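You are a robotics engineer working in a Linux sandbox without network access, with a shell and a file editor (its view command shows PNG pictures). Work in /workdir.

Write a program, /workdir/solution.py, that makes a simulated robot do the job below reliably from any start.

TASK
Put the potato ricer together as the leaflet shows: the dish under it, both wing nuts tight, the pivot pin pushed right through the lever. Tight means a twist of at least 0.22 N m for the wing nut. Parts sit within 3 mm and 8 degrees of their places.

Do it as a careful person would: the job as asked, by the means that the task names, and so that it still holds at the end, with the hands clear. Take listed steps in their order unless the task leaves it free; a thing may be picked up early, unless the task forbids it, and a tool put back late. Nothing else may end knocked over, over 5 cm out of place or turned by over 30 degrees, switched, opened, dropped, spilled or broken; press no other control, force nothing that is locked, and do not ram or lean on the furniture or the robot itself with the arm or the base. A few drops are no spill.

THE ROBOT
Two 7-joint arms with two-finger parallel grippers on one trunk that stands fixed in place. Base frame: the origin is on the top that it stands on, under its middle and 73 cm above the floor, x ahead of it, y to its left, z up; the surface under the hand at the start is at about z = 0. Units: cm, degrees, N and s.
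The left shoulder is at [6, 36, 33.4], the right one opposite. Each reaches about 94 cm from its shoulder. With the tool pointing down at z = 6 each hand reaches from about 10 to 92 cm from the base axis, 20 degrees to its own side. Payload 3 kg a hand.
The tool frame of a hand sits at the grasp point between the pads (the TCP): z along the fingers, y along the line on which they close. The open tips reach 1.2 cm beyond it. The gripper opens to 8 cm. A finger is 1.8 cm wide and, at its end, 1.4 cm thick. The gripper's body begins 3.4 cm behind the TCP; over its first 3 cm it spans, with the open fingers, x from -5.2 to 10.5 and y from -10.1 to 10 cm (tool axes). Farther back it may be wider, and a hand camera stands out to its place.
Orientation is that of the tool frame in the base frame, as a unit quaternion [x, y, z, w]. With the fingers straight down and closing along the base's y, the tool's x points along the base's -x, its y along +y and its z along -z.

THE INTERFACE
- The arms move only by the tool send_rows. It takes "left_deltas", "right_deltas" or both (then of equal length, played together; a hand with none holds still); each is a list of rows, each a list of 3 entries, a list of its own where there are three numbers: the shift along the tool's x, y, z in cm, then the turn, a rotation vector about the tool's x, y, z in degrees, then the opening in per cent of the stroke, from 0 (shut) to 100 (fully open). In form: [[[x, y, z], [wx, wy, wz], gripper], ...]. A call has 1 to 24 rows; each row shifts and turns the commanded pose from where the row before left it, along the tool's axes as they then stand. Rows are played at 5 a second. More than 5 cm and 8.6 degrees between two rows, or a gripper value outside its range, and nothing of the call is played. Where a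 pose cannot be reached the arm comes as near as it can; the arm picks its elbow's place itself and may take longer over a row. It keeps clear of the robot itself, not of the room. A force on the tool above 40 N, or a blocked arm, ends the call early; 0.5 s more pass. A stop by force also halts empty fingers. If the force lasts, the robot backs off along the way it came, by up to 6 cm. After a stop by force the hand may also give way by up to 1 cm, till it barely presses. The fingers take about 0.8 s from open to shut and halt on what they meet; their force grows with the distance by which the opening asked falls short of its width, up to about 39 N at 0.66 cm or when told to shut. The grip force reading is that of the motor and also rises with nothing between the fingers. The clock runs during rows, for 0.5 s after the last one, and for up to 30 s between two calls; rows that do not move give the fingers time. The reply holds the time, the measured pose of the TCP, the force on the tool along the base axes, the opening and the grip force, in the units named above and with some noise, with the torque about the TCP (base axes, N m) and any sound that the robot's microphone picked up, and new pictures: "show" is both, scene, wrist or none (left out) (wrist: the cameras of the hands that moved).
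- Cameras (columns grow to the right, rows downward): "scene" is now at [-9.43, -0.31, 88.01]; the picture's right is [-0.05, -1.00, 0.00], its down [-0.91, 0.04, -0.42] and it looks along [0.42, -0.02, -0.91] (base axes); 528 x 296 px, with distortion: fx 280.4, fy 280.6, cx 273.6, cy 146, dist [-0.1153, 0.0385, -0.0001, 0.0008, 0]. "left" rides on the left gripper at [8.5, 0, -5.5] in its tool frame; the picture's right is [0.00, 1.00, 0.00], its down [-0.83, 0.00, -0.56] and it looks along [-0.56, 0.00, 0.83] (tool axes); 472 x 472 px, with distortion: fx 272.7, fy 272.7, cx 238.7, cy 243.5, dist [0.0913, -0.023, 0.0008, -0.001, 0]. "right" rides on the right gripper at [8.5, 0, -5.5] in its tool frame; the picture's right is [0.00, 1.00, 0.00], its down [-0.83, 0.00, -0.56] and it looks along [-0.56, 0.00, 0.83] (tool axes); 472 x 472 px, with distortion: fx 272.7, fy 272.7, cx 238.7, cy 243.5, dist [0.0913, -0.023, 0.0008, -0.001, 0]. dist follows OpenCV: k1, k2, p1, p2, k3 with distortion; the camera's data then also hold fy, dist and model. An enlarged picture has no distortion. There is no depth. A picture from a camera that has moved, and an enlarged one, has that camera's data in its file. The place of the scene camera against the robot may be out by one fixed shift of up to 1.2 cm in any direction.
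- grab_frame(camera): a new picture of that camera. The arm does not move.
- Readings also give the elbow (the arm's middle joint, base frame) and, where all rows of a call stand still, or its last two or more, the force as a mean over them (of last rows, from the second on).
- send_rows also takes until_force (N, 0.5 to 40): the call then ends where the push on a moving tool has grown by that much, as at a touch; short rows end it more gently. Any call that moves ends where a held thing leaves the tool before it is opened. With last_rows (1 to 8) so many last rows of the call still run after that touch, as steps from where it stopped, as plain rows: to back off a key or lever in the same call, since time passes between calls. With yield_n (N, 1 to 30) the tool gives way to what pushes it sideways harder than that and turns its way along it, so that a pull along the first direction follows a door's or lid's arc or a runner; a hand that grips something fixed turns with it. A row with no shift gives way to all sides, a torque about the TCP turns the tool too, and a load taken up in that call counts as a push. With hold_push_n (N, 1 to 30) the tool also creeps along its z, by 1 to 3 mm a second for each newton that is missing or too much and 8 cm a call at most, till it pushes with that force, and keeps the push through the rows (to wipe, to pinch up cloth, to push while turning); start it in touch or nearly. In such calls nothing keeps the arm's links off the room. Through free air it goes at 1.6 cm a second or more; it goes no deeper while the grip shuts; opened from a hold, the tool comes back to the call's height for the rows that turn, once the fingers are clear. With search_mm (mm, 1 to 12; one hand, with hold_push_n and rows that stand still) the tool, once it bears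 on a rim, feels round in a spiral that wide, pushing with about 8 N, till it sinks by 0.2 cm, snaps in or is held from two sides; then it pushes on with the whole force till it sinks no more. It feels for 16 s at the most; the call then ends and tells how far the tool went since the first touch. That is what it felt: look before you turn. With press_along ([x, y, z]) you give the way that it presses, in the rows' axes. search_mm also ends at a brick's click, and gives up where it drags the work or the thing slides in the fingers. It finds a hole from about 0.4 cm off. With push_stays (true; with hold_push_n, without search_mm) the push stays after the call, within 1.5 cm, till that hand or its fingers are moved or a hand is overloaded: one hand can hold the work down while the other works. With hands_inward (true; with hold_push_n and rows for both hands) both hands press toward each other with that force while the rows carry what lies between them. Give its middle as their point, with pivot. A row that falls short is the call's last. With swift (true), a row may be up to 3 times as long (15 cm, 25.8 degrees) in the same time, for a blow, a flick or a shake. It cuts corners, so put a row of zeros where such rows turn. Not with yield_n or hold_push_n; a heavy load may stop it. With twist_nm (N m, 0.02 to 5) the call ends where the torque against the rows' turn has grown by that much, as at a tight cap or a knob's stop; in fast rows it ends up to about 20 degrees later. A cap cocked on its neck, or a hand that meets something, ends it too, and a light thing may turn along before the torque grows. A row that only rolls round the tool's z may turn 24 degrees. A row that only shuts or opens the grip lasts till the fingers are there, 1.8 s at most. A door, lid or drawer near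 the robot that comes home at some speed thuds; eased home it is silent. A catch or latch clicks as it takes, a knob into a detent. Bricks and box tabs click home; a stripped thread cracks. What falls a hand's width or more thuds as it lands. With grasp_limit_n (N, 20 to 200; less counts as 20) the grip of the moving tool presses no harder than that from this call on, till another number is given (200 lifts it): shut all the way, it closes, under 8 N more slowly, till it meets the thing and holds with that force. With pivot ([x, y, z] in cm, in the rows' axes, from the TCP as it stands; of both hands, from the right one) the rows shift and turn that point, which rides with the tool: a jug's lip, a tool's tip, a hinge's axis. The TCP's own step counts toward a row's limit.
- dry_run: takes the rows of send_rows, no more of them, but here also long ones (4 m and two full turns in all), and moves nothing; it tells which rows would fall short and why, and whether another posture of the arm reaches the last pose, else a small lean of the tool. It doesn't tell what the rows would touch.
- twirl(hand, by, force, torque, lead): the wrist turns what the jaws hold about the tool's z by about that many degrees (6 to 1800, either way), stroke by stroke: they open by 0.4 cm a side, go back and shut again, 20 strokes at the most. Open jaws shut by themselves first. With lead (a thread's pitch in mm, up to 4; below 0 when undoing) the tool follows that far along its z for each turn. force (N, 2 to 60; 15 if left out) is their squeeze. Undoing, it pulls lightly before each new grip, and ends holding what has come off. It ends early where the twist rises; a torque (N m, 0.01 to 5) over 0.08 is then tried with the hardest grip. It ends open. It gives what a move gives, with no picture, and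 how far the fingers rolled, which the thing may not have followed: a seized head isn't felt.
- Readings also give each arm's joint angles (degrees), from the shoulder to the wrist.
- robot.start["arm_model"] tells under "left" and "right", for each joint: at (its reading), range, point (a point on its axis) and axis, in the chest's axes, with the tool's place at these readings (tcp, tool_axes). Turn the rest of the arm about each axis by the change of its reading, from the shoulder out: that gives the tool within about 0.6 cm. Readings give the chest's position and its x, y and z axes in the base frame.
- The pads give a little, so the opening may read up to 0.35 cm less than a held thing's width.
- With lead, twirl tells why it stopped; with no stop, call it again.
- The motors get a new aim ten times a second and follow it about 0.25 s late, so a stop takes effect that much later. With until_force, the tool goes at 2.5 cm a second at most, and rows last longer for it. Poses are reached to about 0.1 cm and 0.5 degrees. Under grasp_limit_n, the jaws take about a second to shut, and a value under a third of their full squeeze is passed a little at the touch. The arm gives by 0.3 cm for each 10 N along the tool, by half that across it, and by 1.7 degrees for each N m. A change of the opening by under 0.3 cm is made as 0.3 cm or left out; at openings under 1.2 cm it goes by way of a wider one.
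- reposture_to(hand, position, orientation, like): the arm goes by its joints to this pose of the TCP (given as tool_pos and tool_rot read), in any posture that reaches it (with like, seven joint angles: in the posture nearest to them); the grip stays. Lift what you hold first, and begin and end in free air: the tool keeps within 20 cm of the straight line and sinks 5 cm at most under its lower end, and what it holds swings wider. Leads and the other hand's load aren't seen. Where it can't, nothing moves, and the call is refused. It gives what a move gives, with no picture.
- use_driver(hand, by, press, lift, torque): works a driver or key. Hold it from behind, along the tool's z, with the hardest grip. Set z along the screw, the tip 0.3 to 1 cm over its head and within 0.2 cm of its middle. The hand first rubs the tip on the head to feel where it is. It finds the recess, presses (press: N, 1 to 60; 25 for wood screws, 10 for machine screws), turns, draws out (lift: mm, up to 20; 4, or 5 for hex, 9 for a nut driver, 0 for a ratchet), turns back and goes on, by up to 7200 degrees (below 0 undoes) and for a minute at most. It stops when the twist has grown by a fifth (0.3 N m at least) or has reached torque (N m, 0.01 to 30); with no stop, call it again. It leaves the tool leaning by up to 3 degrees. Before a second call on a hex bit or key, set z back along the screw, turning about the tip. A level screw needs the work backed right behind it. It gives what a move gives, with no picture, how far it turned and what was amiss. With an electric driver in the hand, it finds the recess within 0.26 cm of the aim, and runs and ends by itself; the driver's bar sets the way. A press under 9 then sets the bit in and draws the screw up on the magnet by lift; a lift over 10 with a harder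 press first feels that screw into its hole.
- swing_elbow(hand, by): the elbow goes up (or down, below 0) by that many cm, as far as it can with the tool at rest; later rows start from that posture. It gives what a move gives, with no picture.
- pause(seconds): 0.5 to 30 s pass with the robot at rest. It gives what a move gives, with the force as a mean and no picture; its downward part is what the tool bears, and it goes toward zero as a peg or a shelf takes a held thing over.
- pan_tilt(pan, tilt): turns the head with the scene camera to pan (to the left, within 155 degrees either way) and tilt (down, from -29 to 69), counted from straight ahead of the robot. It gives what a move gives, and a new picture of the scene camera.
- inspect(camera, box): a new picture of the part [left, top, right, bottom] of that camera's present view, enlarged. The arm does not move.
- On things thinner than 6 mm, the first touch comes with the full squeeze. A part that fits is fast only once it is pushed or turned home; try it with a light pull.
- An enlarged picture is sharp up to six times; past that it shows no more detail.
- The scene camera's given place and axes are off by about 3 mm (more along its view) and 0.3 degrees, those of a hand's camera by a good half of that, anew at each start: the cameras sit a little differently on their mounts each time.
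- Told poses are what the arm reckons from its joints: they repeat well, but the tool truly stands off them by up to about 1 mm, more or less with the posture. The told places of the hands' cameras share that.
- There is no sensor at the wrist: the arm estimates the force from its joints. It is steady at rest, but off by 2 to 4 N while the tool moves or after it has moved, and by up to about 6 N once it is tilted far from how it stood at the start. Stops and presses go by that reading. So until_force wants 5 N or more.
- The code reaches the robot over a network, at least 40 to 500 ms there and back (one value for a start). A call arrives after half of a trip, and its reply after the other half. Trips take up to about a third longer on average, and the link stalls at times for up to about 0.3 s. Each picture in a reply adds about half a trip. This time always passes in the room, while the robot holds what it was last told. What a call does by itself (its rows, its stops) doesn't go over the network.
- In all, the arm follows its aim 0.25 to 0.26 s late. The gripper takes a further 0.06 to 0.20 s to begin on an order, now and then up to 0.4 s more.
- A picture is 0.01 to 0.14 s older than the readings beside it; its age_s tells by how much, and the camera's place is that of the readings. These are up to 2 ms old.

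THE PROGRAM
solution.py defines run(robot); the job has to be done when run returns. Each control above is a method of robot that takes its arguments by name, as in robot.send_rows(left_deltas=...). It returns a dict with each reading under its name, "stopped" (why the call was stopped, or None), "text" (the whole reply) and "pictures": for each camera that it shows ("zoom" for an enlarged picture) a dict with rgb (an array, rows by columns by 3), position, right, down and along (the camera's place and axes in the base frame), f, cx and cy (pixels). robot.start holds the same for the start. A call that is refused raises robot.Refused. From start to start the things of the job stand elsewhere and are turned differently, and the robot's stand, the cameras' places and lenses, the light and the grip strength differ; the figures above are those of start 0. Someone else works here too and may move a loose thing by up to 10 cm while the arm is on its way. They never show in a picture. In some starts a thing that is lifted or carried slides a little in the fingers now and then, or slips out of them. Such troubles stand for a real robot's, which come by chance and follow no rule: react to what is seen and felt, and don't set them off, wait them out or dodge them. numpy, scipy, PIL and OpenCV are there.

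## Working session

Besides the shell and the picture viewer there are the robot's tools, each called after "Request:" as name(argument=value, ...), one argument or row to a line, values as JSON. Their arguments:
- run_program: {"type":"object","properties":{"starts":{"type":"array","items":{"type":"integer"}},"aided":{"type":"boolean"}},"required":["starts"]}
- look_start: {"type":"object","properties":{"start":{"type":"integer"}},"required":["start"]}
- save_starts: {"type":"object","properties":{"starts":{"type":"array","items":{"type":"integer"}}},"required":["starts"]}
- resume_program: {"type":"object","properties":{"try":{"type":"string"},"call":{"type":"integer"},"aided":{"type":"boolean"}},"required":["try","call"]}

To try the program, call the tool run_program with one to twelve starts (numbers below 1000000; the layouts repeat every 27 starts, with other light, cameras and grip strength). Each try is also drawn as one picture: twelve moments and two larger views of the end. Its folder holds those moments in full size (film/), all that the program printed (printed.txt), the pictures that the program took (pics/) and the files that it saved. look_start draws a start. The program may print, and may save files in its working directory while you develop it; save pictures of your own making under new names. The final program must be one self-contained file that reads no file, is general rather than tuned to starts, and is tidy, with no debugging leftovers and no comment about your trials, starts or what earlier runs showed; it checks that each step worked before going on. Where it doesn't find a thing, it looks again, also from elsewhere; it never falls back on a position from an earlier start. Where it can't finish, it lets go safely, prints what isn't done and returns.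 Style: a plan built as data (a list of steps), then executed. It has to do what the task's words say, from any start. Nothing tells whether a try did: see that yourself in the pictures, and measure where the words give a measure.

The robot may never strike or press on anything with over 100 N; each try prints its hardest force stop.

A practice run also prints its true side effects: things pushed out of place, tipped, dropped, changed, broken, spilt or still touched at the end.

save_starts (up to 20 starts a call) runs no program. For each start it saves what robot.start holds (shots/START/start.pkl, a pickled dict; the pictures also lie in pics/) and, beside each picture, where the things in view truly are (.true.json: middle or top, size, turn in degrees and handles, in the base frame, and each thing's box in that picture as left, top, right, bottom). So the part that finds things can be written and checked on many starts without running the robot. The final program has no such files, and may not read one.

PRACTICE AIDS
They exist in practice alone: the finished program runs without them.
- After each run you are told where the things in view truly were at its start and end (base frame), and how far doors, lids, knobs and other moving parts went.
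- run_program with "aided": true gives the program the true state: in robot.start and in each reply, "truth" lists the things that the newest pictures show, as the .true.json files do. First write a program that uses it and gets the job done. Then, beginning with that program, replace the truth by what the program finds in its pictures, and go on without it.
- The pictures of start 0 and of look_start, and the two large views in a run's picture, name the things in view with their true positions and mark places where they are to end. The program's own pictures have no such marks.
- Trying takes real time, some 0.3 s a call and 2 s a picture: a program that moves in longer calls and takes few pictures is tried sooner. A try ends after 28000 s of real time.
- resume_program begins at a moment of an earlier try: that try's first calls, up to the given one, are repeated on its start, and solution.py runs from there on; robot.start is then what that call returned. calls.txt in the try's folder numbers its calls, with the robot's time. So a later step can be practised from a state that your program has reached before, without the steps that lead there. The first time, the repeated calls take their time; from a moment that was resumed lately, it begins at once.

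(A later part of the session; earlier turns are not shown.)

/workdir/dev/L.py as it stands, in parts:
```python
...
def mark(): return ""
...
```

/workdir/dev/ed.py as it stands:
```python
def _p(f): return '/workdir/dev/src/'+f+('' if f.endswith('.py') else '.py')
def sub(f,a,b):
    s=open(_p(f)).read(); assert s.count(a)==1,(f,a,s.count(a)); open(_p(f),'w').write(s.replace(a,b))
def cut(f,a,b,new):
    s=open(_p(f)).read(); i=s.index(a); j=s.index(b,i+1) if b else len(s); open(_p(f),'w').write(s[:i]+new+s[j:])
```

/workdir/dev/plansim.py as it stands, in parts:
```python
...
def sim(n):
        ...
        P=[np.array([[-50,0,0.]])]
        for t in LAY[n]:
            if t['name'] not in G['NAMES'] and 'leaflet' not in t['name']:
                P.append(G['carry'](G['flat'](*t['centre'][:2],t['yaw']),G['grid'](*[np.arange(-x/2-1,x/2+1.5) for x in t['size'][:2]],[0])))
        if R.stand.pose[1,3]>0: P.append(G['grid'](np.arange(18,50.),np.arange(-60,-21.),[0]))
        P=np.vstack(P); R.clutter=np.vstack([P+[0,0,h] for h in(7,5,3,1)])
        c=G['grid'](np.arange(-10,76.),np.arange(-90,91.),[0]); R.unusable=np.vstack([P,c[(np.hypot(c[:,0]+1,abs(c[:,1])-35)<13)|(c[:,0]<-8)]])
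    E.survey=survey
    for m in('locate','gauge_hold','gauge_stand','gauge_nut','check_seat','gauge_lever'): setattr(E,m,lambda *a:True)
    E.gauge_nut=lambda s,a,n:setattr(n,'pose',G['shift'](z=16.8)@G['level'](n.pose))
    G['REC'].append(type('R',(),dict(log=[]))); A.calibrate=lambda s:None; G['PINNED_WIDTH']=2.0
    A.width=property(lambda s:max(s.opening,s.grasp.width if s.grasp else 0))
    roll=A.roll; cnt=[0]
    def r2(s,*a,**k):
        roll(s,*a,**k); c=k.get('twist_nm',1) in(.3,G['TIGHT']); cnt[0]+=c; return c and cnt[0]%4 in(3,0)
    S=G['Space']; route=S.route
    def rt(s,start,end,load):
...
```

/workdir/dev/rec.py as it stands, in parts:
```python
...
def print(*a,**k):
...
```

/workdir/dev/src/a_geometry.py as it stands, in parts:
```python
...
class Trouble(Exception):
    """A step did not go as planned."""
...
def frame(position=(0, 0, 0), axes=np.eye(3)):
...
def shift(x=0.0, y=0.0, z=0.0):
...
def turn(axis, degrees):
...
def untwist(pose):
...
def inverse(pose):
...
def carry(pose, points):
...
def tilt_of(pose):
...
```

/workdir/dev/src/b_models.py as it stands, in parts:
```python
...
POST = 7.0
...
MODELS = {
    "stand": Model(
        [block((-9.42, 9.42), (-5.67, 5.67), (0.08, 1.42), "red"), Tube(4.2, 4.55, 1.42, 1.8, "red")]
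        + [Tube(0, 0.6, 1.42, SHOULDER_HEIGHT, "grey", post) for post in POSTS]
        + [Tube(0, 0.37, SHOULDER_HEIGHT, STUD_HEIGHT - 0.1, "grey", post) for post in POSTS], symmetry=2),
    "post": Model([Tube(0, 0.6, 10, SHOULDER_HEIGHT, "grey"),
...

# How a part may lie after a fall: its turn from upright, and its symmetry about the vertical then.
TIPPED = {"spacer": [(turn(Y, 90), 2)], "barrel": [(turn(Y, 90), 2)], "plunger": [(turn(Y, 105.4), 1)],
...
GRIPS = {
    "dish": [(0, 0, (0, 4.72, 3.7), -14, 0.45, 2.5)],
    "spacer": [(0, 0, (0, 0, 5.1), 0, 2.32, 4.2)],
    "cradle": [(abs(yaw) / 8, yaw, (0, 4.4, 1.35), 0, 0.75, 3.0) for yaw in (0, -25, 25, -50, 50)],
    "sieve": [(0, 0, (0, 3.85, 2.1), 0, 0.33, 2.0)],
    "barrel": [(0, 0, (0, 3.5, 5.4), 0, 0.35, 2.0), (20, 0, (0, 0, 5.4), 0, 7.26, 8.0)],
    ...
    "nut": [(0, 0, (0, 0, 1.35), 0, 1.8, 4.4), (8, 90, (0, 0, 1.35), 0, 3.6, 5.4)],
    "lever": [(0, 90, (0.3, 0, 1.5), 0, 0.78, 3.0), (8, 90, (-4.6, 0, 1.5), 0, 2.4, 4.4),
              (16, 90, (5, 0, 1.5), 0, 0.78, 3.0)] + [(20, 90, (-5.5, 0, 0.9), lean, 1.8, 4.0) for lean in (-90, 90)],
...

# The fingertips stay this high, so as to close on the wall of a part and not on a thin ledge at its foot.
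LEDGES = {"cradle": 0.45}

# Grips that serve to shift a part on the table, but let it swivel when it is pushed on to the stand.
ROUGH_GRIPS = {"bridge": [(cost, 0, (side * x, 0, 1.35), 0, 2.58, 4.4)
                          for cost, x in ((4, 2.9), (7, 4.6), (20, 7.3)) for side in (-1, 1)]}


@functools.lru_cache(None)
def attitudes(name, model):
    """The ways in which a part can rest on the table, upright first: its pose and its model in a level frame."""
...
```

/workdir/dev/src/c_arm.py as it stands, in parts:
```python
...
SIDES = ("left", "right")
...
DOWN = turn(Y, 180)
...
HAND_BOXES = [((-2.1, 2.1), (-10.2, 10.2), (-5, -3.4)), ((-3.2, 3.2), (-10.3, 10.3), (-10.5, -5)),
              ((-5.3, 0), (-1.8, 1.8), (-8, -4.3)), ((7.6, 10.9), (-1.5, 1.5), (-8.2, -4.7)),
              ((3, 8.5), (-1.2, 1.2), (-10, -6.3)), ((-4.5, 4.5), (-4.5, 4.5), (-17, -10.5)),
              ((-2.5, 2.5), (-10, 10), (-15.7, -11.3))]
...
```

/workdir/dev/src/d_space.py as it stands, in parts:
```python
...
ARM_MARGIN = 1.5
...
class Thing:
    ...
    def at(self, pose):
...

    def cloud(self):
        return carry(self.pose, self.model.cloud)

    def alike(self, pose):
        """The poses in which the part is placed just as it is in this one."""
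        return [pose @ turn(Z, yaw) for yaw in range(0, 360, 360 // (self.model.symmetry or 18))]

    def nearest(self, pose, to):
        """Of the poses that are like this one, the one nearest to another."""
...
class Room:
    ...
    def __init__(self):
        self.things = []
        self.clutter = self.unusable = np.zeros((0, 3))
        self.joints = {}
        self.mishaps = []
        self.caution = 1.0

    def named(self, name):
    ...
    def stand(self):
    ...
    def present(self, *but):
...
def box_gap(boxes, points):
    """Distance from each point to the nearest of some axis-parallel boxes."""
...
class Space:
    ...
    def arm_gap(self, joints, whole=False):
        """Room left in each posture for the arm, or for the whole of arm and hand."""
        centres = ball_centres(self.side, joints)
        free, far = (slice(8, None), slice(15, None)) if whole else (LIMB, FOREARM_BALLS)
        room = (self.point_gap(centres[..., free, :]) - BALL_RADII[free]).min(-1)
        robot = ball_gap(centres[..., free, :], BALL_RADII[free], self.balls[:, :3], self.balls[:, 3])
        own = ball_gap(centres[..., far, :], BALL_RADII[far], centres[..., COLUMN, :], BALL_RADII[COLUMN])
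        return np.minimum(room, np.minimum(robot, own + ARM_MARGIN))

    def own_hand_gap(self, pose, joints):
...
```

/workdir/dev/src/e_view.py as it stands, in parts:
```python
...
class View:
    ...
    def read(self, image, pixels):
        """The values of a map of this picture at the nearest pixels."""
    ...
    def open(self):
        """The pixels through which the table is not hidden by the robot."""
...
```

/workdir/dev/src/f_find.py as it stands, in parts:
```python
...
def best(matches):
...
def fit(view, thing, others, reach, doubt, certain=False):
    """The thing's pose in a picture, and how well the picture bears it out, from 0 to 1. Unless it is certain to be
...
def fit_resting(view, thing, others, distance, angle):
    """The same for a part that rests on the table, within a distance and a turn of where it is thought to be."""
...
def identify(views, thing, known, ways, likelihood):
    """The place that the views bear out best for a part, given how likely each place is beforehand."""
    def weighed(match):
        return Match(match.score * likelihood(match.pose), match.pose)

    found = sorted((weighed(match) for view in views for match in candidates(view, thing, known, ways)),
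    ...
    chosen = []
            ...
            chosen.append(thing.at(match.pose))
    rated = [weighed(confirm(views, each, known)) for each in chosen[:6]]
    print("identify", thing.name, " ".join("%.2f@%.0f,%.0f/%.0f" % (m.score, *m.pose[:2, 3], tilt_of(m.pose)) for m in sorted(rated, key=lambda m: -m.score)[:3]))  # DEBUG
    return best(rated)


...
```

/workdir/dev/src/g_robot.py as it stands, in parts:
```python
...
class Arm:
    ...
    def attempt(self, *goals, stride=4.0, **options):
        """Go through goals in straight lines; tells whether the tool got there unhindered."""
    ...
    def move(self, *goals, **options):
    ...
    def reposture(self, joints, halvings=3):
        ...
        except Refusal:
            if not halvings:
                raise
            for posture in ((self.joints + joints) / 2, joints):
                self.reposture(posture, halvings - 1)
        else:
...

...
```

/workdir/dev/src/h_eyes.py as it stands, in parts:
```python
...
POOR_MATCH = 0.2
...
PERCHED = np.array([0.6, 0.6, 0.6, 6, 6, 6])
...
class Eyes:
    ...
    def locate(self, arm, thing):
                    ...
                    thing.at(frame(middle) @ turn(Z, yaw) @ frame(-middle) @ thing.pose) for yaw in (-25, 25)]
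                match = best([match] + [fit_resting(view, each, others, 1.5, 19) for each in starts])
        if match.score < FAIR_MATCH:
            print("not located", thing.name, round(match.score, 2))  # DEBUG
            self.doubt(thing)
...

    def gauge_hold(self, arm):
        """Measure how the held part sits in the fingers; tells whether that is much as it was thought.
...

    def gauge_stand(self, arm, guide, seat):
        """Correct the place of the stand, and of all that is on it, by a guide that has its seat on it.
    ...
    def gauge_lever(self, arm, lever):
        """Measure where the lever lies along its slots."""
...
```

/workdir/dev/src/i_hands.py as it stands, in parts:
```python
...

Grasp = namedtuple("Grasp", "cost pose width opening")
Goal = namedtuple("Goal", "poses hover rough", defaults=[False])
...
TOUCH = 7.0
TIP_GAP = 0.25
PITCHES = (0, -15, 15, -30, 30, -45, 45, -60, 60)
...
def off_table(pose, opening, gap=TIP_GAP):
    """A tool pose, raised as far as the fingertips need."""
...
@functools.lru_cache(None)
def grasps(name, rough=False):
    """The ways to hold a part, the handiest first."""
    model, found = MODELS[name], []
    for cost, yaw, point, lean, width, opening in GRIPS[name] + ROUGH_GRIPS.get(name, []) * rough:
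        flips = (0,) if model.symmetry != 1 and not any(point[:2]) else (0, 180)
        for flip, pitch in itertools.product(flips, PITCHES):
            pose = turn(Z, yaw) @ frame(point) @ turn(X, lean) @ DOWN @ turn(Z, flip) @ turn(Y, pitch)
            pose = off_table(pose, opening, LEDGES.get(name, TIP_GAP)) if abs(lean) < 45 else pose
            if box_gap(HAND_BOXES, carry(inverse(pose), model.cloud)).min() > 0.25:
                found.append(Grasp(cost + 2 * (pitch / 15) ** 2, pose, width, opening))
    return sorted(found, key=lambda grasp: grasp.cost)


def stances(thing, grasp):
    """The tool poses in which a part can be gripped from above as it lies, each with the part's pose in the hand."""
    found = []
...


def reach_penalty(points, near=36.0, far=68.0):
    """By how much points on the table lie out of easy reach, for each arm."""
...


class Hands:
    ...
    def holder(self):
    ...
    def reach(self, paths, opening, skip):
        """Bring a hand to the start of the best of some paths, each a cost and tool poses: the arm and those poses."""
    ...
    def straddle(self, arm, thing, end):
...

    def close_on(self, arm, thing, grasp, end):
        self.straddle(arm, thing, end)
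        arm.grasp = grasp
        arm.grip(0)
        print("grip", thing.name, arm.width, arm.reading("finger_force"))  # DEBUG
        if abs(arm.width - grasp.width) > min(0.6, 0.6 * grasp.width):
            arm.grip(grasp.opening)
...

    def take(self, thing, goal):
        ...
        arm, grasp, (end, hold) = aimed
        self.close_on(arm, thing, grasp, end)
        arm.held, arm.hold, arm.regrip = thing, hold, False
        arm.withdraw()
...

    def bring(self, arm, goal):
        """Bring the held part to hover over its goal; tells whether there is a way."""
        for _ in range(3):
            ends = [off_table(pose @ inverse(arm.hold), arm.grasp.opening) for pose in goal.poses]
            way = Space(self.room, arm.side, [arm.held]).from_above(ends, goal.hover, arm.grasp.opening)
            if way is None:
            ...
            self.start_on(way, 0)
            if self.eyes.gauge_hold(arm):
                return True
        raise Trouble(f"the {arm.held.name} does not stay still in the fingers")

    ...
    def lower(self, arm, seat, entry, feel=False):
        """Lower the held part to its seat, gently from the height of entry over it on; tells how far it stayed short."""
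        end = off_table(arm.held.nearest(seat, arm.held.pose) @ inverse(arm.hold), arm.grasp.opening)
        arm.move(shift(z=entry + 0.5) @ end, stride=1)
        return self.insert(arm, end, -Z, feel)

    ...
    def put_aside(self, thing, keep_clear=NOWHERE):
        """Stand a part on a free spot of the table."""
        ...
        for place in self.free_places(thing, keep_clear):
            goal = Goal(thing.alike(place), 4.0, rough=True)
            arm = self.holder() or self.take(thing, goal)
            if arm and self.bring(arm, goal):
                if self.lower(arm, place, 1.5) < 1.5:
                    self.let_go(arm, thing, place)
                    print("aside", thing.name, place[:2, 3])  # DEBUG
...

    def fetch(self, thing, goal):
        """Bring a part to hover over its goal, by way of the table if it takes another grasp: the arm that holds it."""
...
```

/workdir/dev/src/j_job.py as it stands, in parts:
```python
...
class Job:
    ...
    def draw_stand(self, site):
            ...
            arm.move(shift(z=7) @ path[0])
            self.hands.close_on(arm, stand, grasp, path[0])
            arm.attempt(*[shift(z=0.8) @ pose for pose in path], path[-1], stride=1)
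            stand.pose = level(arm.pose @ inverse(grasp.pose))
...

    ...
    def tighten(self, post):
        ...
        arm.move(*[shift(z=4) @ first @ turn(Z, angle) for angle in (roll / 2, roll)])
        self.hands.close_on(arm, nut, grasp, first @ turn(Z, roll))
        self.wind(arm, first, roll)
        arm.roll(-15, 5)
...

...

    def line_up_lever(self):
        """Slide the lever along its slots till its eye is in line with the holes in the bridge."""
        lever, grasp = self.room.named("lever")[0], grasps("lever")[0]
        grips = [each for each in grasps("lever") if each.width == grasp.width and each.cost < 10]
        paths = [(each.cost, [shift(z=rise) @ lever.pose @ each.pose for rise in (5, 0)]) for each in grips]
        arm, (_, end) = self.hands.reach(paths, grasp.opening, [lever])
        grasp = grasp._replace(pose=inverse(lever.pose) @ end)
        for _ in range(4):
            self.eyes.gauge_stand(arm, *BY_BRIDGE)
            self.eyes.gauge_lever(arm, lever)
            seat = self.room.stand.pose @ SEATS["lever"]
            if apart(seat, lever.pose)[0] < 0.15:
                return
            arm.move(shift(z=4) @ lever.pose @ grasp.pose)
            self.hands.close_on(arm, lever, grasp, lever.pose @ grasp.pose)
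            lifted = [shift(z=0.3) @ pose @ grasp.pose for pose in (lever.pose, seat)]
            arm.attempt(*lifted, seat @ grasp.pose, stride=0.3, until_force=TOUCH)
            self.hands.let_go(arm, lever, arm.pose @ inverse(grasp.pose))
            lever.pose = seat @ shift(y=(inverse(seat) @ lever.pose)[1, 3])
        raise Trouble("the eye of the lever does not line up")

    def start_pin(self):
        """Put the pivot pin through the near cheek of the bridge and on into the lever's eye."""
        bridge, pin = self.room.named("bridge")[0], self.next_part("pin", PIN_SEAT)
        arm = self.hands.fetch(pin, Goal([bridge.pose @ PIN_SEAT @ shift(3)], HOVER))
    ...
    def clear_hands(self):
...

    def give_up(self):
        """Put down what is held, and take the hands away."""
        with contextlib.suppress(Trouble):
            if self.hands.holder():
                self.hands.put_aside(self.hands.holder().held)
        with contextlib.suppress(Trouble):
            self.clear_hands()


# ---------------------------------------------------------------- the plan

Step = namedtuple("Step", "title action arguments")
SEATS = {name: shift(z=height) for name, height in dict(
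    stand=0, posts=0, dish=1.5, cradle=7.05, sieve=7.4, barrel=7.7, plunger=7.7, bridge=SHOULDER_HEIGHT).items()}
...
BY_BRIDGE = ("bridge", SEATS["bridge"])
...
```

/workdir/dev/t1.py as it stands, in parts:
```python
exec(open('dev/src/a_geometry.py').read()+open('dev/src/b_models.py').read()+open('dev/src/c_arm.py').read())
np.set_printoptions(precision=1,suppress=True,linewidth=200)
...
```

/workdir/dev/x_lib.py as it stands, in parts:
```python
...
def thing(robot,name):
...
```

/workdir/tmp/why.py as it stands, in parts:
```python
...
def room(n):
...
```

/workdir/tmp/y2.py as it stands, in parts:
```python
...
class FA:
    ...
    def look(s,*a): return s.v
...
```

```bash
cd /workdir && sed -n '/== 5/,/== 6/p' runs/032_start57/dbg.txt | cut -c1-130; grep -n -B2 -A2 REFUSED runs/032_start{57,45,32}/dbg.txt | cut -d/ -f2- | cut -c1-130 | grep -E "REF|plan|==" ; python3 dev/stats.py 032 | cut -c1-140
```

```text
== 5 slip on the second spacer 310.2 #186 cpu 99
plan spacer right 49.3 2.0
   located spacer 0.85 err [0.16 0.02 0.  ]  tilt 0.0/0 #193 cpu 102
grip spacer 2.3 41.8
hold spacer [-0.11  0.   -0.16 -0.14 -0.72 -0.09] 0.75
   held spacer 0.75 err [ 0.1  -0.08  0.07]  tilt 0.8/0 #198 cpu 103
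While trying to slip on the second spacer: no free way for the right arm.
   #201 REFUSED reposture_to it found no way there; nothing moved
   #202 REFUSED reposture_to it found no way there; nothing moved
hold spacer [0.02 0.03 0.   0.36 0.06 0.24] 0.74
   held spacer 0.74 err [-0.06 -0.13  0.1 ]  tilt 0.2/0 #208 cpu 124
guide post [ 0.1  -0.13  0.03 -0.03 -0.02 -0.  ] 0.69
   stand stand 0.69 err [-0.14 -0.    0.  ] yaw 0.5 tilt 0.0/0 #209 cpu 124
lower spacer -0.32 [ 0.02 -0.02 -0.32] [-0.2, -0.4, 1.6] #212 cpu 124
hold spacer [-0.01  0.02 -0.02  0.14  0.39  0.09] 0.7
   held spacer 0.70 err [ 0.01 -0.11  0.1 ]  tilt 0.4/1 #213 cpu 125
   #214 send_rows  heard: thud
seat spacer [ 0.01 -0.06  0.21  0.18 -0.29 -0.02] 0.57
   seated spacer 0.57 err [-0.09 -0.06  0.  ]  tilt 0.0/0 #216 cpu 125
== 6 slide the cradle down the posts 378.9 #216 cpu 125
032_start57/dbg.txt:108:   #201 REFUSED reposture_to it found no way there; nothing moved
032_start57/dbg.txt:109:   #202 REFUSED reposture_to it found no way there; nothing moved
032_start57/dbg.txt:192:   #309 REFUSED reposture_to it found no way there; nothing moved
032_start57/dbg.txt:193:   #310 REFUSED reposture_to it found no way there; nothing moved
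032_start57/dbg.txt:212:   #341 REFUSED reposture_to it found no way there; nothing moved
032_start57/dbg.txt:260:   #453 REFUSED reposture_to it found no way there; nothing moved
032_start57/dbg.txt:261:   #454 REFUSED reposture_to it found no way there; nothing moved
032_start45/dbg.txt:276:   #490 REFUSED reposture_to it found no way there; nothing moved
032_start45/dbg.txt:277:   #491 REFUSED reposture_to it found no way there; nothing moved
032_start32/dbg.txt:163:   #263 REFUSED reposture_to it found no way there; nothing moved
held    barrel   n 21 score min 0.67 med 0.74 | xy med 0.06 max 0.17 032_36#208 | yaw max 0.0 
held    bridge   n 34 score min 0.40 med 0.71 | xy med 0.11 max 0.73 032_28#272 | yaw max 0.6 032_57#323
held    cradle   n 34 score min 0.35 med 0.72 | xy med 0.08 max 0.59 032_32#70 | yaw max 12.3 032_32#70
held    dish     n 30 score min 0.61 med 0.70 | xy med 0.07 max 0.15 032_57#157 | yaw max 0.0 
held    nut      n 45 score min 0.54 med 0.63 | xy med 0.08 max 0.19 032_32#413 | yaw max 3.0 
held    pin      n 18 score min 0.62 med 0.76 | xy med 0.07 max 0.18 032_57#466 | yaw max 0.7 
held    plunger  n 21 score min 0.64 med 0.75 | xy med 0.09 max 0.17 032_32#246 | yaw max 0.0 
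held    sieve    n 25 score min 0.63 med 0.75 | xy med 0.06 max 0.14 032_93#217 | yaw max 0.0 
held    spacer   n 42 score min 0.60 med 0.73 | xy med 0.06 max 0.16 032_32#135 | yaw max 0.0 
lever   lever    n 12 score min 0.73 med 0.77 | xy med 0.10 max 0.17 032_88#523 | yaw max 0.4 
located barrel   n  7 score min 0.80 med 0.84 | xy med 0.08 max 0.10 032_88#208 | yaw max 0.0 
located bridge   n 11 score min 0.69 med 0.77 | xy med 0.09 max 0.18 032_32#279 | yaw max 0.5 
located cradle   n 20 score min 0.79 med 0.85 | xy med 0.06 max 0.17 032_32#65 | yaw max 0.5 
located dish     n 11 score min 0.64 med 0.66 | xy med 0.06 max 0.13 032_57#102 | yaw max 0.0 
located lever    n  7 score min 0.70 med 0.75 | xy med 0.08 max 0.39 032_32#506 | yaw max 0.7 
located nut      n 15 score min 0.60 med 0.65 | xy med 0.05 max 0.21 032_32#401 | yaw max 0.6 
located pin      n 11 score min 0.57 med 0.65 | xy med 0.07 max 2.27 032_93#557 | yaw max 179.9 
located plunger  n  8 score min 0.78 med 0.83 | xy med 0.07 max 0.18 032_57#282 | yaw max 0.0 
located sieve    n  9 score min 0.68 med 0.73 | xy med 0.04 max 0.08 032_32#198 | yaw max 0.0 
located spacer   n 14 score min 0.83 med 0.85 | xy med 0.07 max 0.16 032_57#193 | yaw max 0.0 
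located stand    n 14 score min 0.60 med 0.78 | xy med 0.07 max 0.29 032_36#90 | yaw max 1.7 
nut     nut      n 24 score min 0.55 med 0.62 | xy med 0.07 max 0.14 032_57#518 | yaw max 0.7 
seated  barrel   n  7 score min 0.75 med 0.79 | xy med 0.05 max 0.15 032_32#233 | yaw max 0.0 
seated  bridge   n  6 score min 0.53 med 0.66 | xy med 0.11 max 0.34 032_45#268 | yaw max 1.7 
seated  cradle   n  7 score min 0.76 med 0.78 | xy med 0.10 max 0.14 032_36#173 | yaw max 0.5 
seated  dish     n  7 score min 0.64 med 0.67 | xy med 0.09 max 0.13 032_57#164 | yaw max 0.0 
seated  lever    n  6 score min 0.65 med 0.76 | xy med 0.15 max 0.54 032_32#519 | yaw max 0.4 
seated  nut      n 12 score min 0.62 med 0.68 | xy med 0.12 max 0.21 032_45#294 | yaw max 1.7 
seated  plunger  n  7 score min 0.59 med 0.77 | xy med 0.08 max 0.16 032_57#297 | yaw max 0.0 
seated  sieve    n  7 score min 0.65 med 0.73 | xy med 0.09 max 0.14 032_93#224 | yaw max 0.0 
seated  spacer   n 14 score min 0.35 med 0.56 | xy med 0.07 max 0.27 032_32#143 | yaw max 0.0 032_88#152
stand   stand    n 96 score min 0.32 med 0.58 | xy med 0.10 max 0.28 032_36#397 | yaw max 1.7 032_45#383
```

```bash
cd /workdir && for r in 032_start57 032_start32 032_start88 032_start36 032_start45 032_start93; do echo "--- $r"; sed -n '/== 10/,/== 11/p' runs/$r/dbg.txt | grep -E "^plan|^guide|stand stand|^whole|^lower|^felt|^seat|^aside|While|left the|^hold" | cut -c1-90; done; grep -E "stand stand|located stand" runs/032_start45/dbg.txt | cut -c1-90
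```

```text
--- 032_start57
plan bridge right 38.2 4.0
hold bridge [ 0.05 -0.01 -0.19 -0.02  0.15  0.23] 0.5
hold bridge [-0.02  0.   -0.01  0.11  0.04 -0.1 ] 0.45
guide posts [ 0.49 -0.64  0.01  0.09 -0.01 -1.19] 0.17
whole [ 0.05 -0.03  0.01  0.04 -0.05  0.31] 0.55
lower bridge 2.67 [0.06 0.02 2.67] [1.2, -1.4, -1.6] #321 cpu 157
felt bridge -0.0 [-0.19 -0.08 -0.  ] [1.8, -0.9, -1.2] #322 cpu 157
hold bridge [-0.02 -0.    0.02  0.15  0.95 -0.33] 0.4
seat bridge [ 0.09 -0.05  0.04  0.04 -0.21 -0.01] 0.62
--- 032_start32
plan bridge None inf None
plan bridge right 43.2 22.0
plan bridge right 75.3 22.0
hold bridge [ 0.01 -0.02  0.02 -0.35  0.13  0.15] 0.73
hold bridge [-0.    0.01  0.01  0.45  0.02  0.44] 0.73
lower bridge 0.04 [0.06 0.06 0.04] [-1.5, -0.1, 2.3] #270 cpu 121
aside bridge [ 36. -22.]
plan bridge left 12.2 2.0
hold bridge [ 0.06 -0.02  0.06  0.04 -1.3  -0.2 ] 0.69
hold bridge [ 0.04  0.01  0.01  0.01 -0.42  0.03] 0.72
guide posts [ 0.13 -0.2   0.1  -0.02 -0.    0.2 ] 0.61
   stand stand 0.61 err [-0.06 -0.01  0.  ] yaw 0.1 tilt 0.0/0 #288 cpu 123
lower bridge 0.02 [-0.02 -0.04  0.02] [0.4, 0.9, -1.5] #290 cpu 123
hold bridge [ 0.02 -0.   -0.01  0.04 -0.52  0.  ] 0.68
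seat bridge [ 0.01 -0.07  0.09 -6.27 -0.06 -0.02] 0.72
--- 032_start88
plan bridge left 25.5 2.0
hold bridge [ 0.03 -0.   -0.03  0.1   0.41 -0.08] 0.75
hold bridge [ 0.03 -0.01 -0.01 -0.03  0.01 -0.04] 0.74
guide posts [-0.1   0.    0.05  0.02  0.03  0.14] 0.63
   stand stand 0.63 err [0.08 0.05 0.  ] yaw 0.5 tilt 0.0/0 #275 cpu 136
lower bridge 2.58 [ 0.01 -0.04  2.58] [0.9, -0.5, -3.4] #277 cpu 136
felt bridge -0.3 [-0.1  -0.04 -0.3 ] [1.1, 0.7, -2.9] #278 cpu 136
hold bridge [ 0.03  0.   -0.01  0.06 -4.81 -0.06] 0.68
hold bridge [ 0.02  0.   -0.01 -0.01 -0.03  0.  ] 0.76
guide posts [ 0.02 -0.03  0.05  0.01  0.03 -0.02] 0.59
   stand stand 0.59 err [0.05 0.04 0.  ] yaw 0.5 tilt 0.0/0 #282 cpu 137
lower bridge 2.53 [-0.07 -0.03  2.53] [-1.1, 2.7, -3.4] #284 cpu 137
felt bridge -0.03 [ 0.   -0.09 -0.03] [-7.5, 11.9, 4.8] #285 cpu 137
hold bridge [ 0.03 -0.    0.02 -0.31 -1.16 -0.28] 0.71
seat bridge [ 0.02  0.01  0.11 -6.84  0.31 -1.  ] 0.65
--- 032_start36
plan bridge None inf None
plan bridge right 41.2 25.0
plan bridge right 47.7 15.0
hold bridge [-0.03 -0.02 -0.03 -0.18  0.19  0.26] 0.77
hold bridge [ 0.01 -0.   -0.   -0.01 -0.05 -0.03] 0.78
lower bridge -0.06 [ 0.01  0.02 -0.06] [1.2, 0.7, -1.2] #245 cpu 123
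aside bridge [ 36. -24.]
plan bridge left 14.9 0.0
hold bridge [-0.05 -0.   -0.14  0.26 -0.28 -0.07] 0.69
hold bridge [-0.   -0.01  0.01 -0.03  4.63  0.08] 0.69
hold bridge [-0.01 -0.01 -0.   -0.05  0.14 -0.05] 0.68
guide posts [ 0.34 -0.21 -0.03  0.   -0.07  1.65] 0.53
   stand stand 0.53 err [-0.1  -0.18  0.  ] yaw 1.7 tilt 0.0/0 #266 cpu 126
lower bridge 2.71 [0.1  0.01 2.71] [-0.9, 0.8, 0.1] #268 cpu 126
felt bridge -0.18 [ 0.08  0.34 -0.18] [-1.1, -0.5, -0.5] #269 cpu 126
hold bridge [-0.    0.02 -0.03 -0.05 -2.    0.2 ] 0.6
seat bridge [-0.18  0.14  0.04 -0.13  0.14 -0.69] 0.53
--- 032_start45
plan bridge None inf None
plan bridge right 63.0 25.0
plan bridge right 84.1 25.0
hold bridge [ 0.07 -0.02  0.05 -0.46  0.15 -0.46] 0.75
hold bridge [-0.   -0.    0.01 -0.1  -0.07 -0.06] 0.72
lower bridge -0.02 [ 0.03 -0.05 -0.02] [1.0, -1.5, 0.9] #242 cpu 127
aside bridge [44. 14.]
plan bridge right 12.5 0.0
hold bridge [ 0.01  0.   -0.03  0.33  0.55 -0.11] 0.7
hold bridge [ 0.07  0.01  0.05  0.02 -4.28  0.08] 0.73
hold bridge [ 0.01  0.   -0.01 -0.02 -0.09 -0.03] 0.72
guide posts [-0.   -0.07  0.09 -0.01  0.02  0.07] 0.61
   stand stand 0.61 err [0.06 0.02 0.  ] yaw -0.3 tilt 0.0/0 #261 cpu 135
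lower bridge 2.54 [ 0.02 -0.    2.54] [0.8, -0.8, -1.8] #263 cpu 135
felt bridge -0.16 [-0.34 -0.13 -0.16] [-1.0, -2.8, 5.6] #264 cpu 135
hold bridge [-0.03 -0.02 -0.04  0.41 -0.9   0.06] 0.69
seat bridge [ 0.21 -0.23 -0.01  0.24  0.24 -0.32] 0.67
--- 032_start93
plan bridge right 15.9 4.0
hold bridge [-0.    0.   -0.01 -0.05  0.31 -0.27] 0.75
hold bridge [-0.01 -0.02 -0.    0.08  2.7   0.11] 0.71
guide posts [-0.14 -0.09  0.01  0.    0.01  0.02] 0.5
   stand stand 0.50 err [0.07 0.03 0.  ] yaw 0.0 tilt 0.0/0 #279 cpu 112
lower bridge -0.04 [ 0.    0.02 -0.04] [-2.4, -0.7, 1.4] #281 cpu 112
hold bridge [-0.01  0.01  0.   -0.05 -0.02  0.03] 0.67
seat bridge [-0.05 -0.02 -0.04 -0.41  0.17 -0.11] 0.73
   located stand 0.80 err [-0.01 -0.03  0.  ] yaw -0.4 tilt 0.0/0 #82 cpu 58
   located stand 0.79 err [-0.04 -0.04  0.  ] yaw -0.4 tilt 0.0/0 #89 cpu 58
   stand stand 0.55 err [ 0.06 -0.    0.  ] yaw -0.4 tilt 0.0/0 #101 cpu 69
   stand stand 0.63 err [-0.01 -0.    0.  ] yaw -0.4 tilt 0.0/0 #122 cpu 77
   stand stand 0.64 err [-0.07  0.01  0.  ] yaw -0.4 tilt 0.0/0 #142 cpu 83
   stand stand 0.46 err [ 0.02 -0.04  0.  ] yaw -0.4 tilt 0.0/0 #162 cpu 90
   stand stand 0.55 err [0.08 0.01 0.  ] yaw -0.3 tilt 0.0/0 #182 cpu 99
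   stand stand 0.64 err [0.12 0.01 0.  ] yaw -0.4 tilt 0.0/0 #221 cpu 120
   stand stand 0.61 err [0.06 0.02 0.  ] yaw -0.3 tilt 0.0/0 #261 cpu 135
   stand stand 0.60 err [0.1  0.17 0.  ] yaw -0.3 tilt 0.0/0 #287 cpu 151
   stand stand 0.32 err [0.05 0.04 0.  ] yaw -0.3 tilt 0.0/0 #383 cpu 175
   stand stand 0.57 err [ 0.02 -0.02  0.  ] yaw -0.4 tilt 0.0/0 #498 cpu 192
   stand stand 0.69 err [-0.01 -0.02  0.  ] yaw -0.4 tilt 0.0/0 #507 cpu 193
   stand stand 0.43 err [-0.12 -0.01  0.  ] yaw 0.3 tilt 0.0/0 #526 cpu 196
   stand stand 0.68 err [-0.08 -0.04  0.  ] yaw -0.3 tilt 0.0/0 #535 cpu 197
```

```bash
cd /workdir && python3 - <<'E'
exec(open('/workdir/dev/ed.py').read())
# cradle: upright grips only
sub('b_models','''# The fingertips stay this high, so as to close on the wall of a part and not on a thin ledge at its foot.
LEDGES = {"cradle": 0.45}
''','''# The fingers stand upright with their tips this high, so as to close on a low wall and not on the ledge at its foot.
LEDGES = {"cradle": 0.46}
''')
sub('b_models','''ROUGH_GRIPS = {"bridge": [(cost, 0, (side * x, 0, 1.35), 0, 2.58, 4.4)
                          for cost, x in ((4, 2.9), (7, 4.6), (20, 7.3)) for side in (-1, 1)]}
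''','''ROUGH_GRIPS = {
    "cradle": [(12, 90, (0, 6.2, 1.35), 0, 4.4, 6.4), (20, 0, (POST, 0, 1.35), 0, 2.7, 4.6)],
    "bridge": [(cost, 0, (side * x, 0, 1.35), 0, 2.58, 4.4)
               for cost, x in ((4, 2.9), (7, 4.6), (20, 7.3)) for side in (-1, 1)],
}
''')
sub('b_models','(0, 90, (0.3, 0, 1.5), 0, 0.78, 3.0)','(0, 90, (0.6, 0, 1.5), 0, 0.78, 3.0)')
sub('b_models','''# How a part may lie after a fall''','''# The turn that leaves a part looking much the same from above, though it is not.
LOOKALIKES = {"pin": [shift(2.2) @ turn(Z, 180)]}

# How a part may lie after a fall''')
sub('i_hands','"cost pose width opening")','"cost pose width opening rough", defaults=[False])')
cut('i_hands','def grasps(','def stances(','''def grasps(name, rough=False):
    """The ways to hold a part, with or without the rough ones, the handiest first."""
    model, found = MODELS[name], []
    for grip in GRIPS[name] + ROUGH_GRIPS.get(name, []) * rough:
        cost, yaw, point, lean, width, opening = grip
        flips = (0,) if model.symmetry != 1 and not any(point[:2]) else (0, 180)
        for flip, pitch in itertools.product(flips, (0,) if name in LEDGES else PITCHES):
            pose = turn(Z, yaw) @ frame(point) @ turn(X, lean) @ DOWN @ turn(Z, flip) @ turn(Y, pitch)
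            pose = off_table(pose, opening, LEDGES.get(name, TIP_GAP)) if abs(lean) < 45 else pose
            if box_gap(HAND_BOXES, carry(inverse(pose), model.cloud)).min() > 0.25:
                found.append(Grasp(cost + 2 * (pitch / 15) ** 2, pose, width, opening, grip not in GRIPS[name]))
    return sorted(found, key=lambda grasp: grasp.cost)


''')
sub('i_hands','''def reach_penalty(''','''def delivery(arm, pose):
    """The tool pose that brings the held part to a pose; one that swivels is left to level itself on the table."""
    return off_table(pose @ (arm.grasp.pose if arm.grasp.rough else inverse(arm.hold)), arm.grasp.opening)


def reach_penalty(''')
sub('i_hands','''            ends = [off_table(pose @ inverse(arm.hold), arm.grasp.opening) for pose in goal.poses]
''','''            ends = [delivery(arm, pose) for pose in goal.poses]
''')
sub('i_hands','''            if self.eyes.gauge_hold(arm):
                return True''','''            if arm.grasp.rough or self.eyes.gauge_hold(arm):
                return True''')
sub('i_hands','''        end = off_table(arm.held.nearest(seat, arm.held.pose) @ inverse(arm.hold), arm.grasp.opening)
''','''        end = delivery(arm, arm.held.nearest(seat, arm.held.pose))
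''')
sub('i_hands','Goal(thing.alike(place), 4.0, rough=True)','Goal(thing.alike(place), 6.0, rough=True)')
sub('i_hands','''            if arm and self.bring(arm, goal):
                return arm
            self.put_aside(thing)''','''            if arm and not arm.grasp.rough and self.bring(arm, goal):
                return arm
            self.put_aside(thing)''')
# a last look before the fingers shut
sub('i_hands','''    def close_on(self, arm, thing, grasp, end):
        self.straddle(arm, thing, end)
        arm.grasp = grasp''','''    def close_on(self, arm, thing, grasp):
        arm.grasp = grasp''')
sub('i_hands','''        self.close_on(arm, thing, grasp, end)
        arm.held,''','''        self.straddle(arm, thing, end)
        if not self.eyes.still_there(arm, thing):
            raise Trouble(f"the {thing.name} was not seen between the fingers")
        self.close_on(arm, thing, grasp)
        arm.held,''')
sub('j_job','''            self.hands.close_on(arm, stand, grasp, path[0])
''','''            self.hands.straddle(arm, stand, path[0])
            self.hands.close_on(arm, stand, grasp)
''')
sub('j_job','''        self.hands.close_on(arm, nut, grasp, first @ turn(Z, roll))
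''','''        self.hands.straddle(arm, nut, first @ turn(Z, roll))
        self.hands.close_on(arm, nut, grasp)
''')
sub('h_eyes','''    def gauge_hold(self, arm):''','''    def still_there(self, arm, thing):
        """Whether a part has stayed where it was while the fingers came down round it."""
        view, others = arm.look(thing.cloud(), 1.2), self.room.present(thing)
        match = fit(view, thing, others, (0.4, 0.4, 0.4, 0), PERCHED / 3, certain=True)
        print("there", thing.name, untwist(inverse(thing.pose) @ match.pose), round(match.score, 2), mark())  # DEBUG
        return match.score > POOR_MATCH

    def gauge_hold(self, arm):''')
# the pin's lookalike
sub('h_eyes','''                match = best([match] + [fit_resting(view, each, others, 1.5, 19) for each in starts])
''','''                match = best([match] + [fit_resting(view, each, others, 1.5, 19) for each in starts])
            match = best([match] + [fit_resting(view, each, others, 0.7, 10) for each in thing.at(match.pose).lookalikes()])
''')
sub('d_space','''    def cloud(self):
        return carry(self.pose, self.model.cloud)
''','''    def cloud(self):
        return carry(self.pose, self.model.cloud)

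    def lookalikes(self):
        return [self.at(self.pose @ change) for change in LOOKALIKES.get(self.name, []) if tilt_of(self.pose) < 20]
''')
sub('f_find','''for each in chosen[:6]]
''','''for first in chosen[:6] for each in [first, *first.lookalikes()]]
''')
# refused postures
sub('d_space','''        self.mishaps = []
''','''        self.mishaps = []
        self.refused = {side: [] for side in SIDES}
''')
sub('d_space','''        return np.minimum(room, np.minimum(robot, own + ARM_MARGIN))
''','''        refused = [np.abs(joints - posture).max(-1) / 10 for posture in self.room.refused[self.side]]
        return np.min([room, robot, own + ARM_MARGIN, *refused], 0)
''')
sub('g_robot','''            if not halvings:
                raise
''','''            if not halvings:
                self.room.refused[self.side].append(joints)
                raise
''')
# lever
cut('j_job','    def line_up_lever(','    def start_pin(','''    def line_up_lever(self):
        """Slide the lever along its slots till its eye is in line with the holes in the bridge."""
        lever, grasp = self.room.named("lever")[0], grasps("lever")[0]
        seat = self.room.stand.pose @ SEATS["lever"]
        paths = [(each.cost, [seat @ shift(0, 1.5, rise) @ each.pose for rise in (5, 0)])
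                 for each in grasps("lever") if each.width == grasp.width and each.cost < 10]
        arm, (_, end) = self.hands.reach(paths, grasp.opening, [lever])
        grip, arm.grasp = inverse(seat) @ end, grasp
        for _ in range(4):
            self.eyes.gauge_stand(arm, *BY_BRIDGE)
            self.eyes.gauge_lever(arm, lever)
            seat = self.room.stand.pose @ SEATS["lever"]
            error = (inverse(seat) @ lever.pose)[1, 3]
            if abs(error) < 0.15:
                return
            start, end = seat @ grip, seat @ shift(y=-error) @ grip
            arm.move(shift(z=4) @ start)
            self.hands.straddle(arm, lever, start)
            self.hands.close_on(arm, lever, grasp)
            arm.attempt(shift(z=0.3) @ start, shift(z=0.3) @ end, end, stride=0.3, until_force=TOUCH)
            self.hands.let_go(arm, lever, seat @ shift(y=(arm.pose - end)[:3, 3] @ seat[:3, 1]))
        raise Trouble("the eye of the lever does not line up")

''')
cut('j_job','    def give_up(','# ---------------------------------------------------------------- the plan','''    def give_up(self):
        """Put down what is held, if need be on what lies right under it, and take the hands away."""
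        for let_go in (self.hands.put_aside, self.hands.set_down):
            with contextlib.suppress(Trouble):
                if self.hands.holder():
                    let_go(self.hands.holder().held)
        with contextlib.suppress(Trouble):
            self.clear_hands()


''')
sub('i_hands','''    def fetch(self''','''    def set_down(self, thing):
        """Lower the held part straight down till it rests on something, and let it go."""
        arm = self.holder()
        arm.way_out = arm.pose[2, 3]
        arm.attempt(shift(z=-thing.cloud()[:, 2].min()) @ arm.pose, stride=0.5, until_force=TOUCH)
        self.let_go(arm, thing, thing.pose)

    def fetch(self''')
E
grep -n "setattr(E" dev/plansim.py; sed -i "s/'check_seat','gauge_lever')/'check_seat','gauge_lever','still_there')/" dev/plansim.py; grep -n "rated = " dev/src/f_find.py; timeout 570 python3 dev/plansim.py 0 1 2 3 4 5 6 7 8 9 10 11 12 13 14 15 | cut -c1-300
```

```text
19:    for m in('locate','gauge_hold','gauge_stand','gauge_nut','check_seat','gauge_lever'): setattr(E,m,lambda *a:True)
182:    rated = [weighed(confirm(views, each, known)) for first in chosen[:6] for each in [first, *first.lookalikes()]]
0 cpu 26 sim 502 site 12.6 [ 28.4 -17.6] -37 [] disL11 spaR23/8 spaR24/8 craR24 sieL14 barL5 pluL5 briL32/2 nutR51/10 nutR30/18 levR33/24 pinL17
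1 cpu 44 sim 576 site 10.4 [31.05  0.18] -110 ['cradle', 'sieve'] craR5 craR10 sieL4 sieR11/2 disL14 spaR11 spaR17/8 craR9 sieR12 barL10 pluL13/2 briNinf briR51/25 briNinf briNinf briNinf briR67/22 briR10 nutR24 nutR24/8 levR33/24 pinR25/2
2 cpu 46 sim 556 site 9.3 [26.56  1.1 ] -106 ['dish', 'cradle'] disR5 disR10 craR6/3 craL12/3 disL10 spaR13/2 spaR19/2 craL11 sieL15 barL8 pluL11/2 briL30/2 nutR13/2 nutR22/8 levR19/2 pinR30/2
3 cpu 44 sim 604 site 15.9 [31.12 -1.66] -108 ['dish', 'cradle', 'sieve'] craL7 craR16/3 disL5 disL12 sieL4 sieL7 disL12 spaL11/2 spaR51/2 craR15 sieL16 barL9 pluR15/8 briR39/4 nutR15/2 nutR36/8 levR17/2 pinR22/2
4 cpu 31 sim 558 site 19.9 [26.14 13.22] -93 ['bridge', 'pin'] pinR14/2 pinR23/10 briR5 briR10/2 disL27 spaL30/18 spaL13/2 craL32 sieR28 barR6 pluR6 briR10/2 nutR17/2 nutL14/2 levR31 pinR8
5 cpu 89 sim 715 site 7.7 [31.54 -3.13] -99 ['cradle'] craL5 craR12/3 disL12 spaR10 spaL14/2 craL9 sieR22 barR9/2 pluR11/2 briNinf briR42/22 briR73/22 briL11/2 nutR14/2 nutR16/2 levR20/2 pinR27
    While trying to press the pivot pin home: the pin has dropped out.
    While trying to press the pivot pin home: the pin was not found.
    While trying to press the pivot pin home: the pin was not found.
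    While trying to press the pivot pin home: the pin was not found.
    While trying to press the pivot pin home: the pin was not found.
    While trying to press the pivot pin home: the pin was not found.
    While trying to press the pivot pin home: the pin was not found.
    While trying to press the pivot pin home: the pin was not found.
    Not done: press the pivot pin home; take the hands away.
6 cpu 91 sim 675 site 8.0 [31.51 -2.9 ] -106 ['cradle'] craL4 craR13/3 disL14 spaR10 spaR16/2 craR10 sieR18 barL10 pluR11/2 briR58/4 nutR15/2 nutR13/2 levR20/2 pinR20/2
    While trying to press the pivot pin home: the pin has dropped out.
    While trying to press the pivot pin home: the pin was not found.
    While trying to press the pivot pin home: the pin was not found.
    While trying to press the pivot pin home: the pin was not found.
    While trying to press the pivot pin home: the pin was not found.
    While trying to press the pivot pin home: the pin was not found.
    While trying to press the pivot pin home: the pin was not found.
    While trying to press the pivot pin home: the pin was not found.
    Not done: press the pivot pin home; take the hands away.
7 cpu 95 sim 684 site 8.2 [26.18 -2.19] -99 ['dish'] disR5 disR11 disL10 spaR14/2 spaR15/8 craR34/3 craL52/3 sieL11 barL6 pluL10/2 briL21/2 nutR10 nutR17/2 levR23/2 pinR20/2
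    While trying to press the pivot pin home: the pin has dropped out.
    While trying to press the pivot pin home: the pin was not found.
    While trying to press the pivot pin home: the pin was not found.
    While trying to press the pivot pin home: the pin was not found.
    While trying to press the pivot pin home: the pin was not found.
    While trying to press the pivot pin home: the pin was not found.
    While trying to press the pivot pin home: the pin was not found.
    While trying to press the pivot pin home: the pin was not found.
    Not done: press the pivot pin home; take the hands away.
8 cpu 98 sim 715 site 10.8 [27.5   0.36] -85 ['bridge', 'lever'] briR6 briR14 levR3 levR9 disL31/2 spaL22/8 spaL18/2 craL27/3 sieL20 barR11 pluR9 briL13 nutR13 nutL11 levL22/2 pinR16
    While trying to press the pivot pin home: the pin has dropped out.
    While trying to press the pivot pin home: the pin was not found.
    While trying to press the pivot pin home: the pin was not found.
    While trying to press the pivot pin home: the pin was not found.
    While trying to press the pivot pin home: the pin was not found.
    While trying to press the pivot pin home: the pin was not found.
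    While trying to press the pivot pin home: the pin was not found.
    While trying to press the pivot pin home: the pin was not found.
    Not done: press the pivot pin home; take the hands away.
9 cpu 107 sim 688 site 11.1 [25.73 -4.04] -98 ['dish'] disL6 disL9/2 disL10 spaR14/2 spaR16/8 craL13 sieL11 barL7 pluL13/2 briNinf briR40/25 briR69/25 briL12/2 nutR12/2 nutR24/8 levR34/2 pinR29/2
    While trying to press the pivot pin home: the pin has dropped out.
    While trying to press the pivot pin home: the pin was not found.
    While trying to press the pivot pin home: the pin was not found.
    While trying to press the pivot pin home: the pin was not found.
    While trying to press the pivot pin home: the pin was not found.
    While trying to press the pivot pin home: the pin was not found.
    While trying to press the pivot pin home: the pin was not found.
    While trying to press the pivot pin home: the pin was not found.
    Not done: press the pivot pin home; take the hands away.
10 cpu 97 sim 667 site 5.5 [25.65 -3.69] -101 [] disR18 spaR10/2 spaR22/2 craL11 sieL16 barL7 pluL11/2 briNinf briR57/25 briR81/22 briL14 nutR30/18 nutR18/8 levR40/24 pinR31/2
    While trying to press the pivot pin home: the pin has dropped out.
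    While trying to press the pivot pin home: the pin was not found.
    While trying to press the pivot pin home: the pin was not found.
    While trying to press the pivot pin home: the pin was not found.
    While trying to press the pivot pin home: the pin was not found.
    While trying to press the pivot pin home: the pin was not found.
    While trying to press the pivot pin home: the pin was not found.
    While trying to press the pivot pin home: the pin was not found.
    Not done: press the pivot pin home; take the hands away.
11 cpu 43 sim 538 site 10.7 [26.97  1.17] -96 ['lever', 'pin'] levL8 levL12 pinR29/18 pinNinf pinR38/18 disL44 spaL18/8 spaL10/2 craL10 sieL19 barL8/2 pluL7/2 briR22/2 nutR22/10 nutL12/2 levL15/2 pinL9
12 cpu 48 sim 584 site 12.6 [25.65 -0.14] -85 ['bridge', 'lever'] levL4 levR9 briR6/2 briR11/2 disL37 spaL20/8 spaL17/8 craL18 sieL21 barL11/2 pluL8/2 briR14/2 nutR26/10 nutL13/2 levR19/2 pinNinf pinL16/10 pinR25/10 pinL15/2
13 cpu 57 sim 600 site 11.4 [31.78 -2.32] -112 ['dish', 'cradle'] craL7/3 craL11/3 disL4 disL7 disL11 spaR11 spaL18/8 craL9 sieR20 barL10 pluL13/2 briNinf briR44/22 briR55/15 briL14 nutR14 nutR16/2 levR18/2 pinNinf pinR17/12 pinR32/12 pinR14/2
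14 cpu 55 sim 570 site 9.6 [30.22  1.32] -88 ['plunger', 'lever'] levL4 levL9 pluR4 pluR9 disL38/2 spaL15/8 spaL22/8 craL8 sieL17 barL8/2 pluL7 briR13/2 nutR21/8 nutL13/2 levR21 pinNinf pinL18/12 pinL24/12 pinR11/2
15 cpu 44 sim 588 site 16.8 [25.48  0.05] -90 ['plunger', 'bridge', 'lever'] levL4 levL11 briR5 briR10 pluR3 pluR8/2 disL29/2 spaL17/8 spaL22/8 craL12 sieL19 barL9/2 pluL8/2 briR12/2 nutL36/10 nutL11 levR19 pinL29/8
```

```bash
cd /workdir && timeout 570 python3 dev/plansim.py 16 17 18 19 20 21 22 23 24 25 26 | cut -c1-300
```

```text
16 cpu 93 sim 631 site 8.8 [ 28.51 -10.53] -87 [] disL14 spaR11/2 spaR18/8 craL9 sieL13 barL7 pluL11/2 briR54/2 nutL38/2 nutR38/10 levR32/2 pinR34
    While trying to press the pivot pin home: the pin has dropped out.
    While trying to press the pivot pin home: the pin was not found.
    While trying to press the pivot pin home: the pin was not found.
    While trying to press the pivot pin home: the pin was not found.
    While trying to press the pivot pin home: the pin was not found.
    While trying to press the pivot pin home: the pin was not found.
    While trying to press the pivot pin home: the pin was not found.
    While trying to press the pivot pin home: the pin was not found.
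    Not done: press the pivot pin home; take the hands away.
17 cpu 56 sim 614 site 15.3 [30.17  0.02] -120 ['dish', 'cradle', 'nut'] nutR16/10 nutR22/8 craR6/3 craR10/3 disL5 disL9 disR14 spaR12/2 spaR12/2 craR9 sieR20 barL11 pluL14/2 briNinf briR56/25 briNinf briR68/22 briL16 nutL11/2 nutR31/8 levR41/8 pinR37/2
18 cpu 60 sim 558 site 9.0 [25.53  0.29] -94 ['dish'] disR5 disR10 disL12 spaR12 spaR20/2 craR9 sieL19 barL8 pluL12/2 briNinf briR62/25 briNinf briR88/25 briL14/2 nutNinf nutNinf nutNinf nutNinf nutNinf nutNinf nutNinf nutNinf nutR32/8 nutR26/16 levR46 pinL30/2
    While trying to put on the first wing nut: no hand can get at the nut.
19 cpu 41 sim 510 site 5.2 [27.98  0.32] -105 ['cradle'] craL4 craL8 disR19 spaR11/2 spaR14/2 craR8 sieR19 barR8/2 pluR8/2 briL42/2 nutR13 nutR20/2 levR16/2 pinR39/2
20 cpu 54 sim 603 site 18.3 [28.33 -1.13] -79 ['plunger', 'bridge', 'lever', 'pin'] levL5 levL10 pinR16/10 pinR21/10 pluR2 pluR5 briR7/2 briR15/2 disL27/2 spaL17/8 spaL13/2 craL18 sieL22 barR11 pluR9/2 briR12/2 nutR11 nutL11/2 levR25 pinL13
21 cpu 70 sim 591 site 14.8 [29.52  0.5 ] -118 ['dish', 'spacer', 'cradle'] craL4 craL8 spaL6/2 spaR12/2 disL8/2 disL10/2 disL11 spaR12 spaR12/2 craR9 sieR18 barL10 pluL14/2 briNinf briR63/25 briNinf briNinf briNinf briNinf briR73/25 briR12/2 nutR24/2 nutR12/2 levR28/18 pinR32/2
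22 cpu 56 sim 603 site 10.2 [28.97  1.41] -104 ['dish', 'cradle'] craL5 craR11 disL5 disL9 disL13 spaR13/2 spaL20/8 craR11 sieL16 barL10 pluR17/8 briNinf briR37/25 briR57/15 briR10/2 nutL43 nutR25/2 levR18/2 pinR19/2
23 cpu 50 sim 591 site 10.6 [27.72  0.56] -97 ['cradle', 'nut'] nutR15/10 nutR20/10 craL5 craL9 disL27 spaR15/2 spaL14/2 craL10 sieL15 barL10 pluR22/8 briNinf briR36/22 briR57/12 briL12/2 nutR12/2 nutR14/2 levR17 pinR27/2
24 cpu 52 sim 574 site 15.4 [26.33 -0.5 ] -88 ['bridge', 'lever', 'pin'] levR12/8 levR23/8 pinR15/10 pinR20/10 briR5/2 briR12/2 disL24/2 spaL45/18 spaL19/8 craL9 sieL18 barL10/2 pluL6/2 briR17/2 nutR18/2 nutL13/2 levR18/2 pinL14
25 cpu 57 sim 573 site 14.7 [30.24  0.01] -81 ['plunger', 'bridge', 'lever'] levL4 levL9 briR6 briR11/2 pluR4 pluR6 disL25/2 spaL15/8 spaL24/8 craL14 sieL17 barL9/2 pluL7 briR10/2 nutR18/8 nutL11/2 levR21 pinL10/2
26 cpu 69 sim 538 site 6.9 [26.39  0.33] -93 ['dish'] disR6/2 disR12/2 disL11 spaR14/2 spaR22/2 craR34/3 sieL19 barL8 pluL11/2 briL44/2 nutR13/2 nutR13/2 levR21/2 pinR30/2
```

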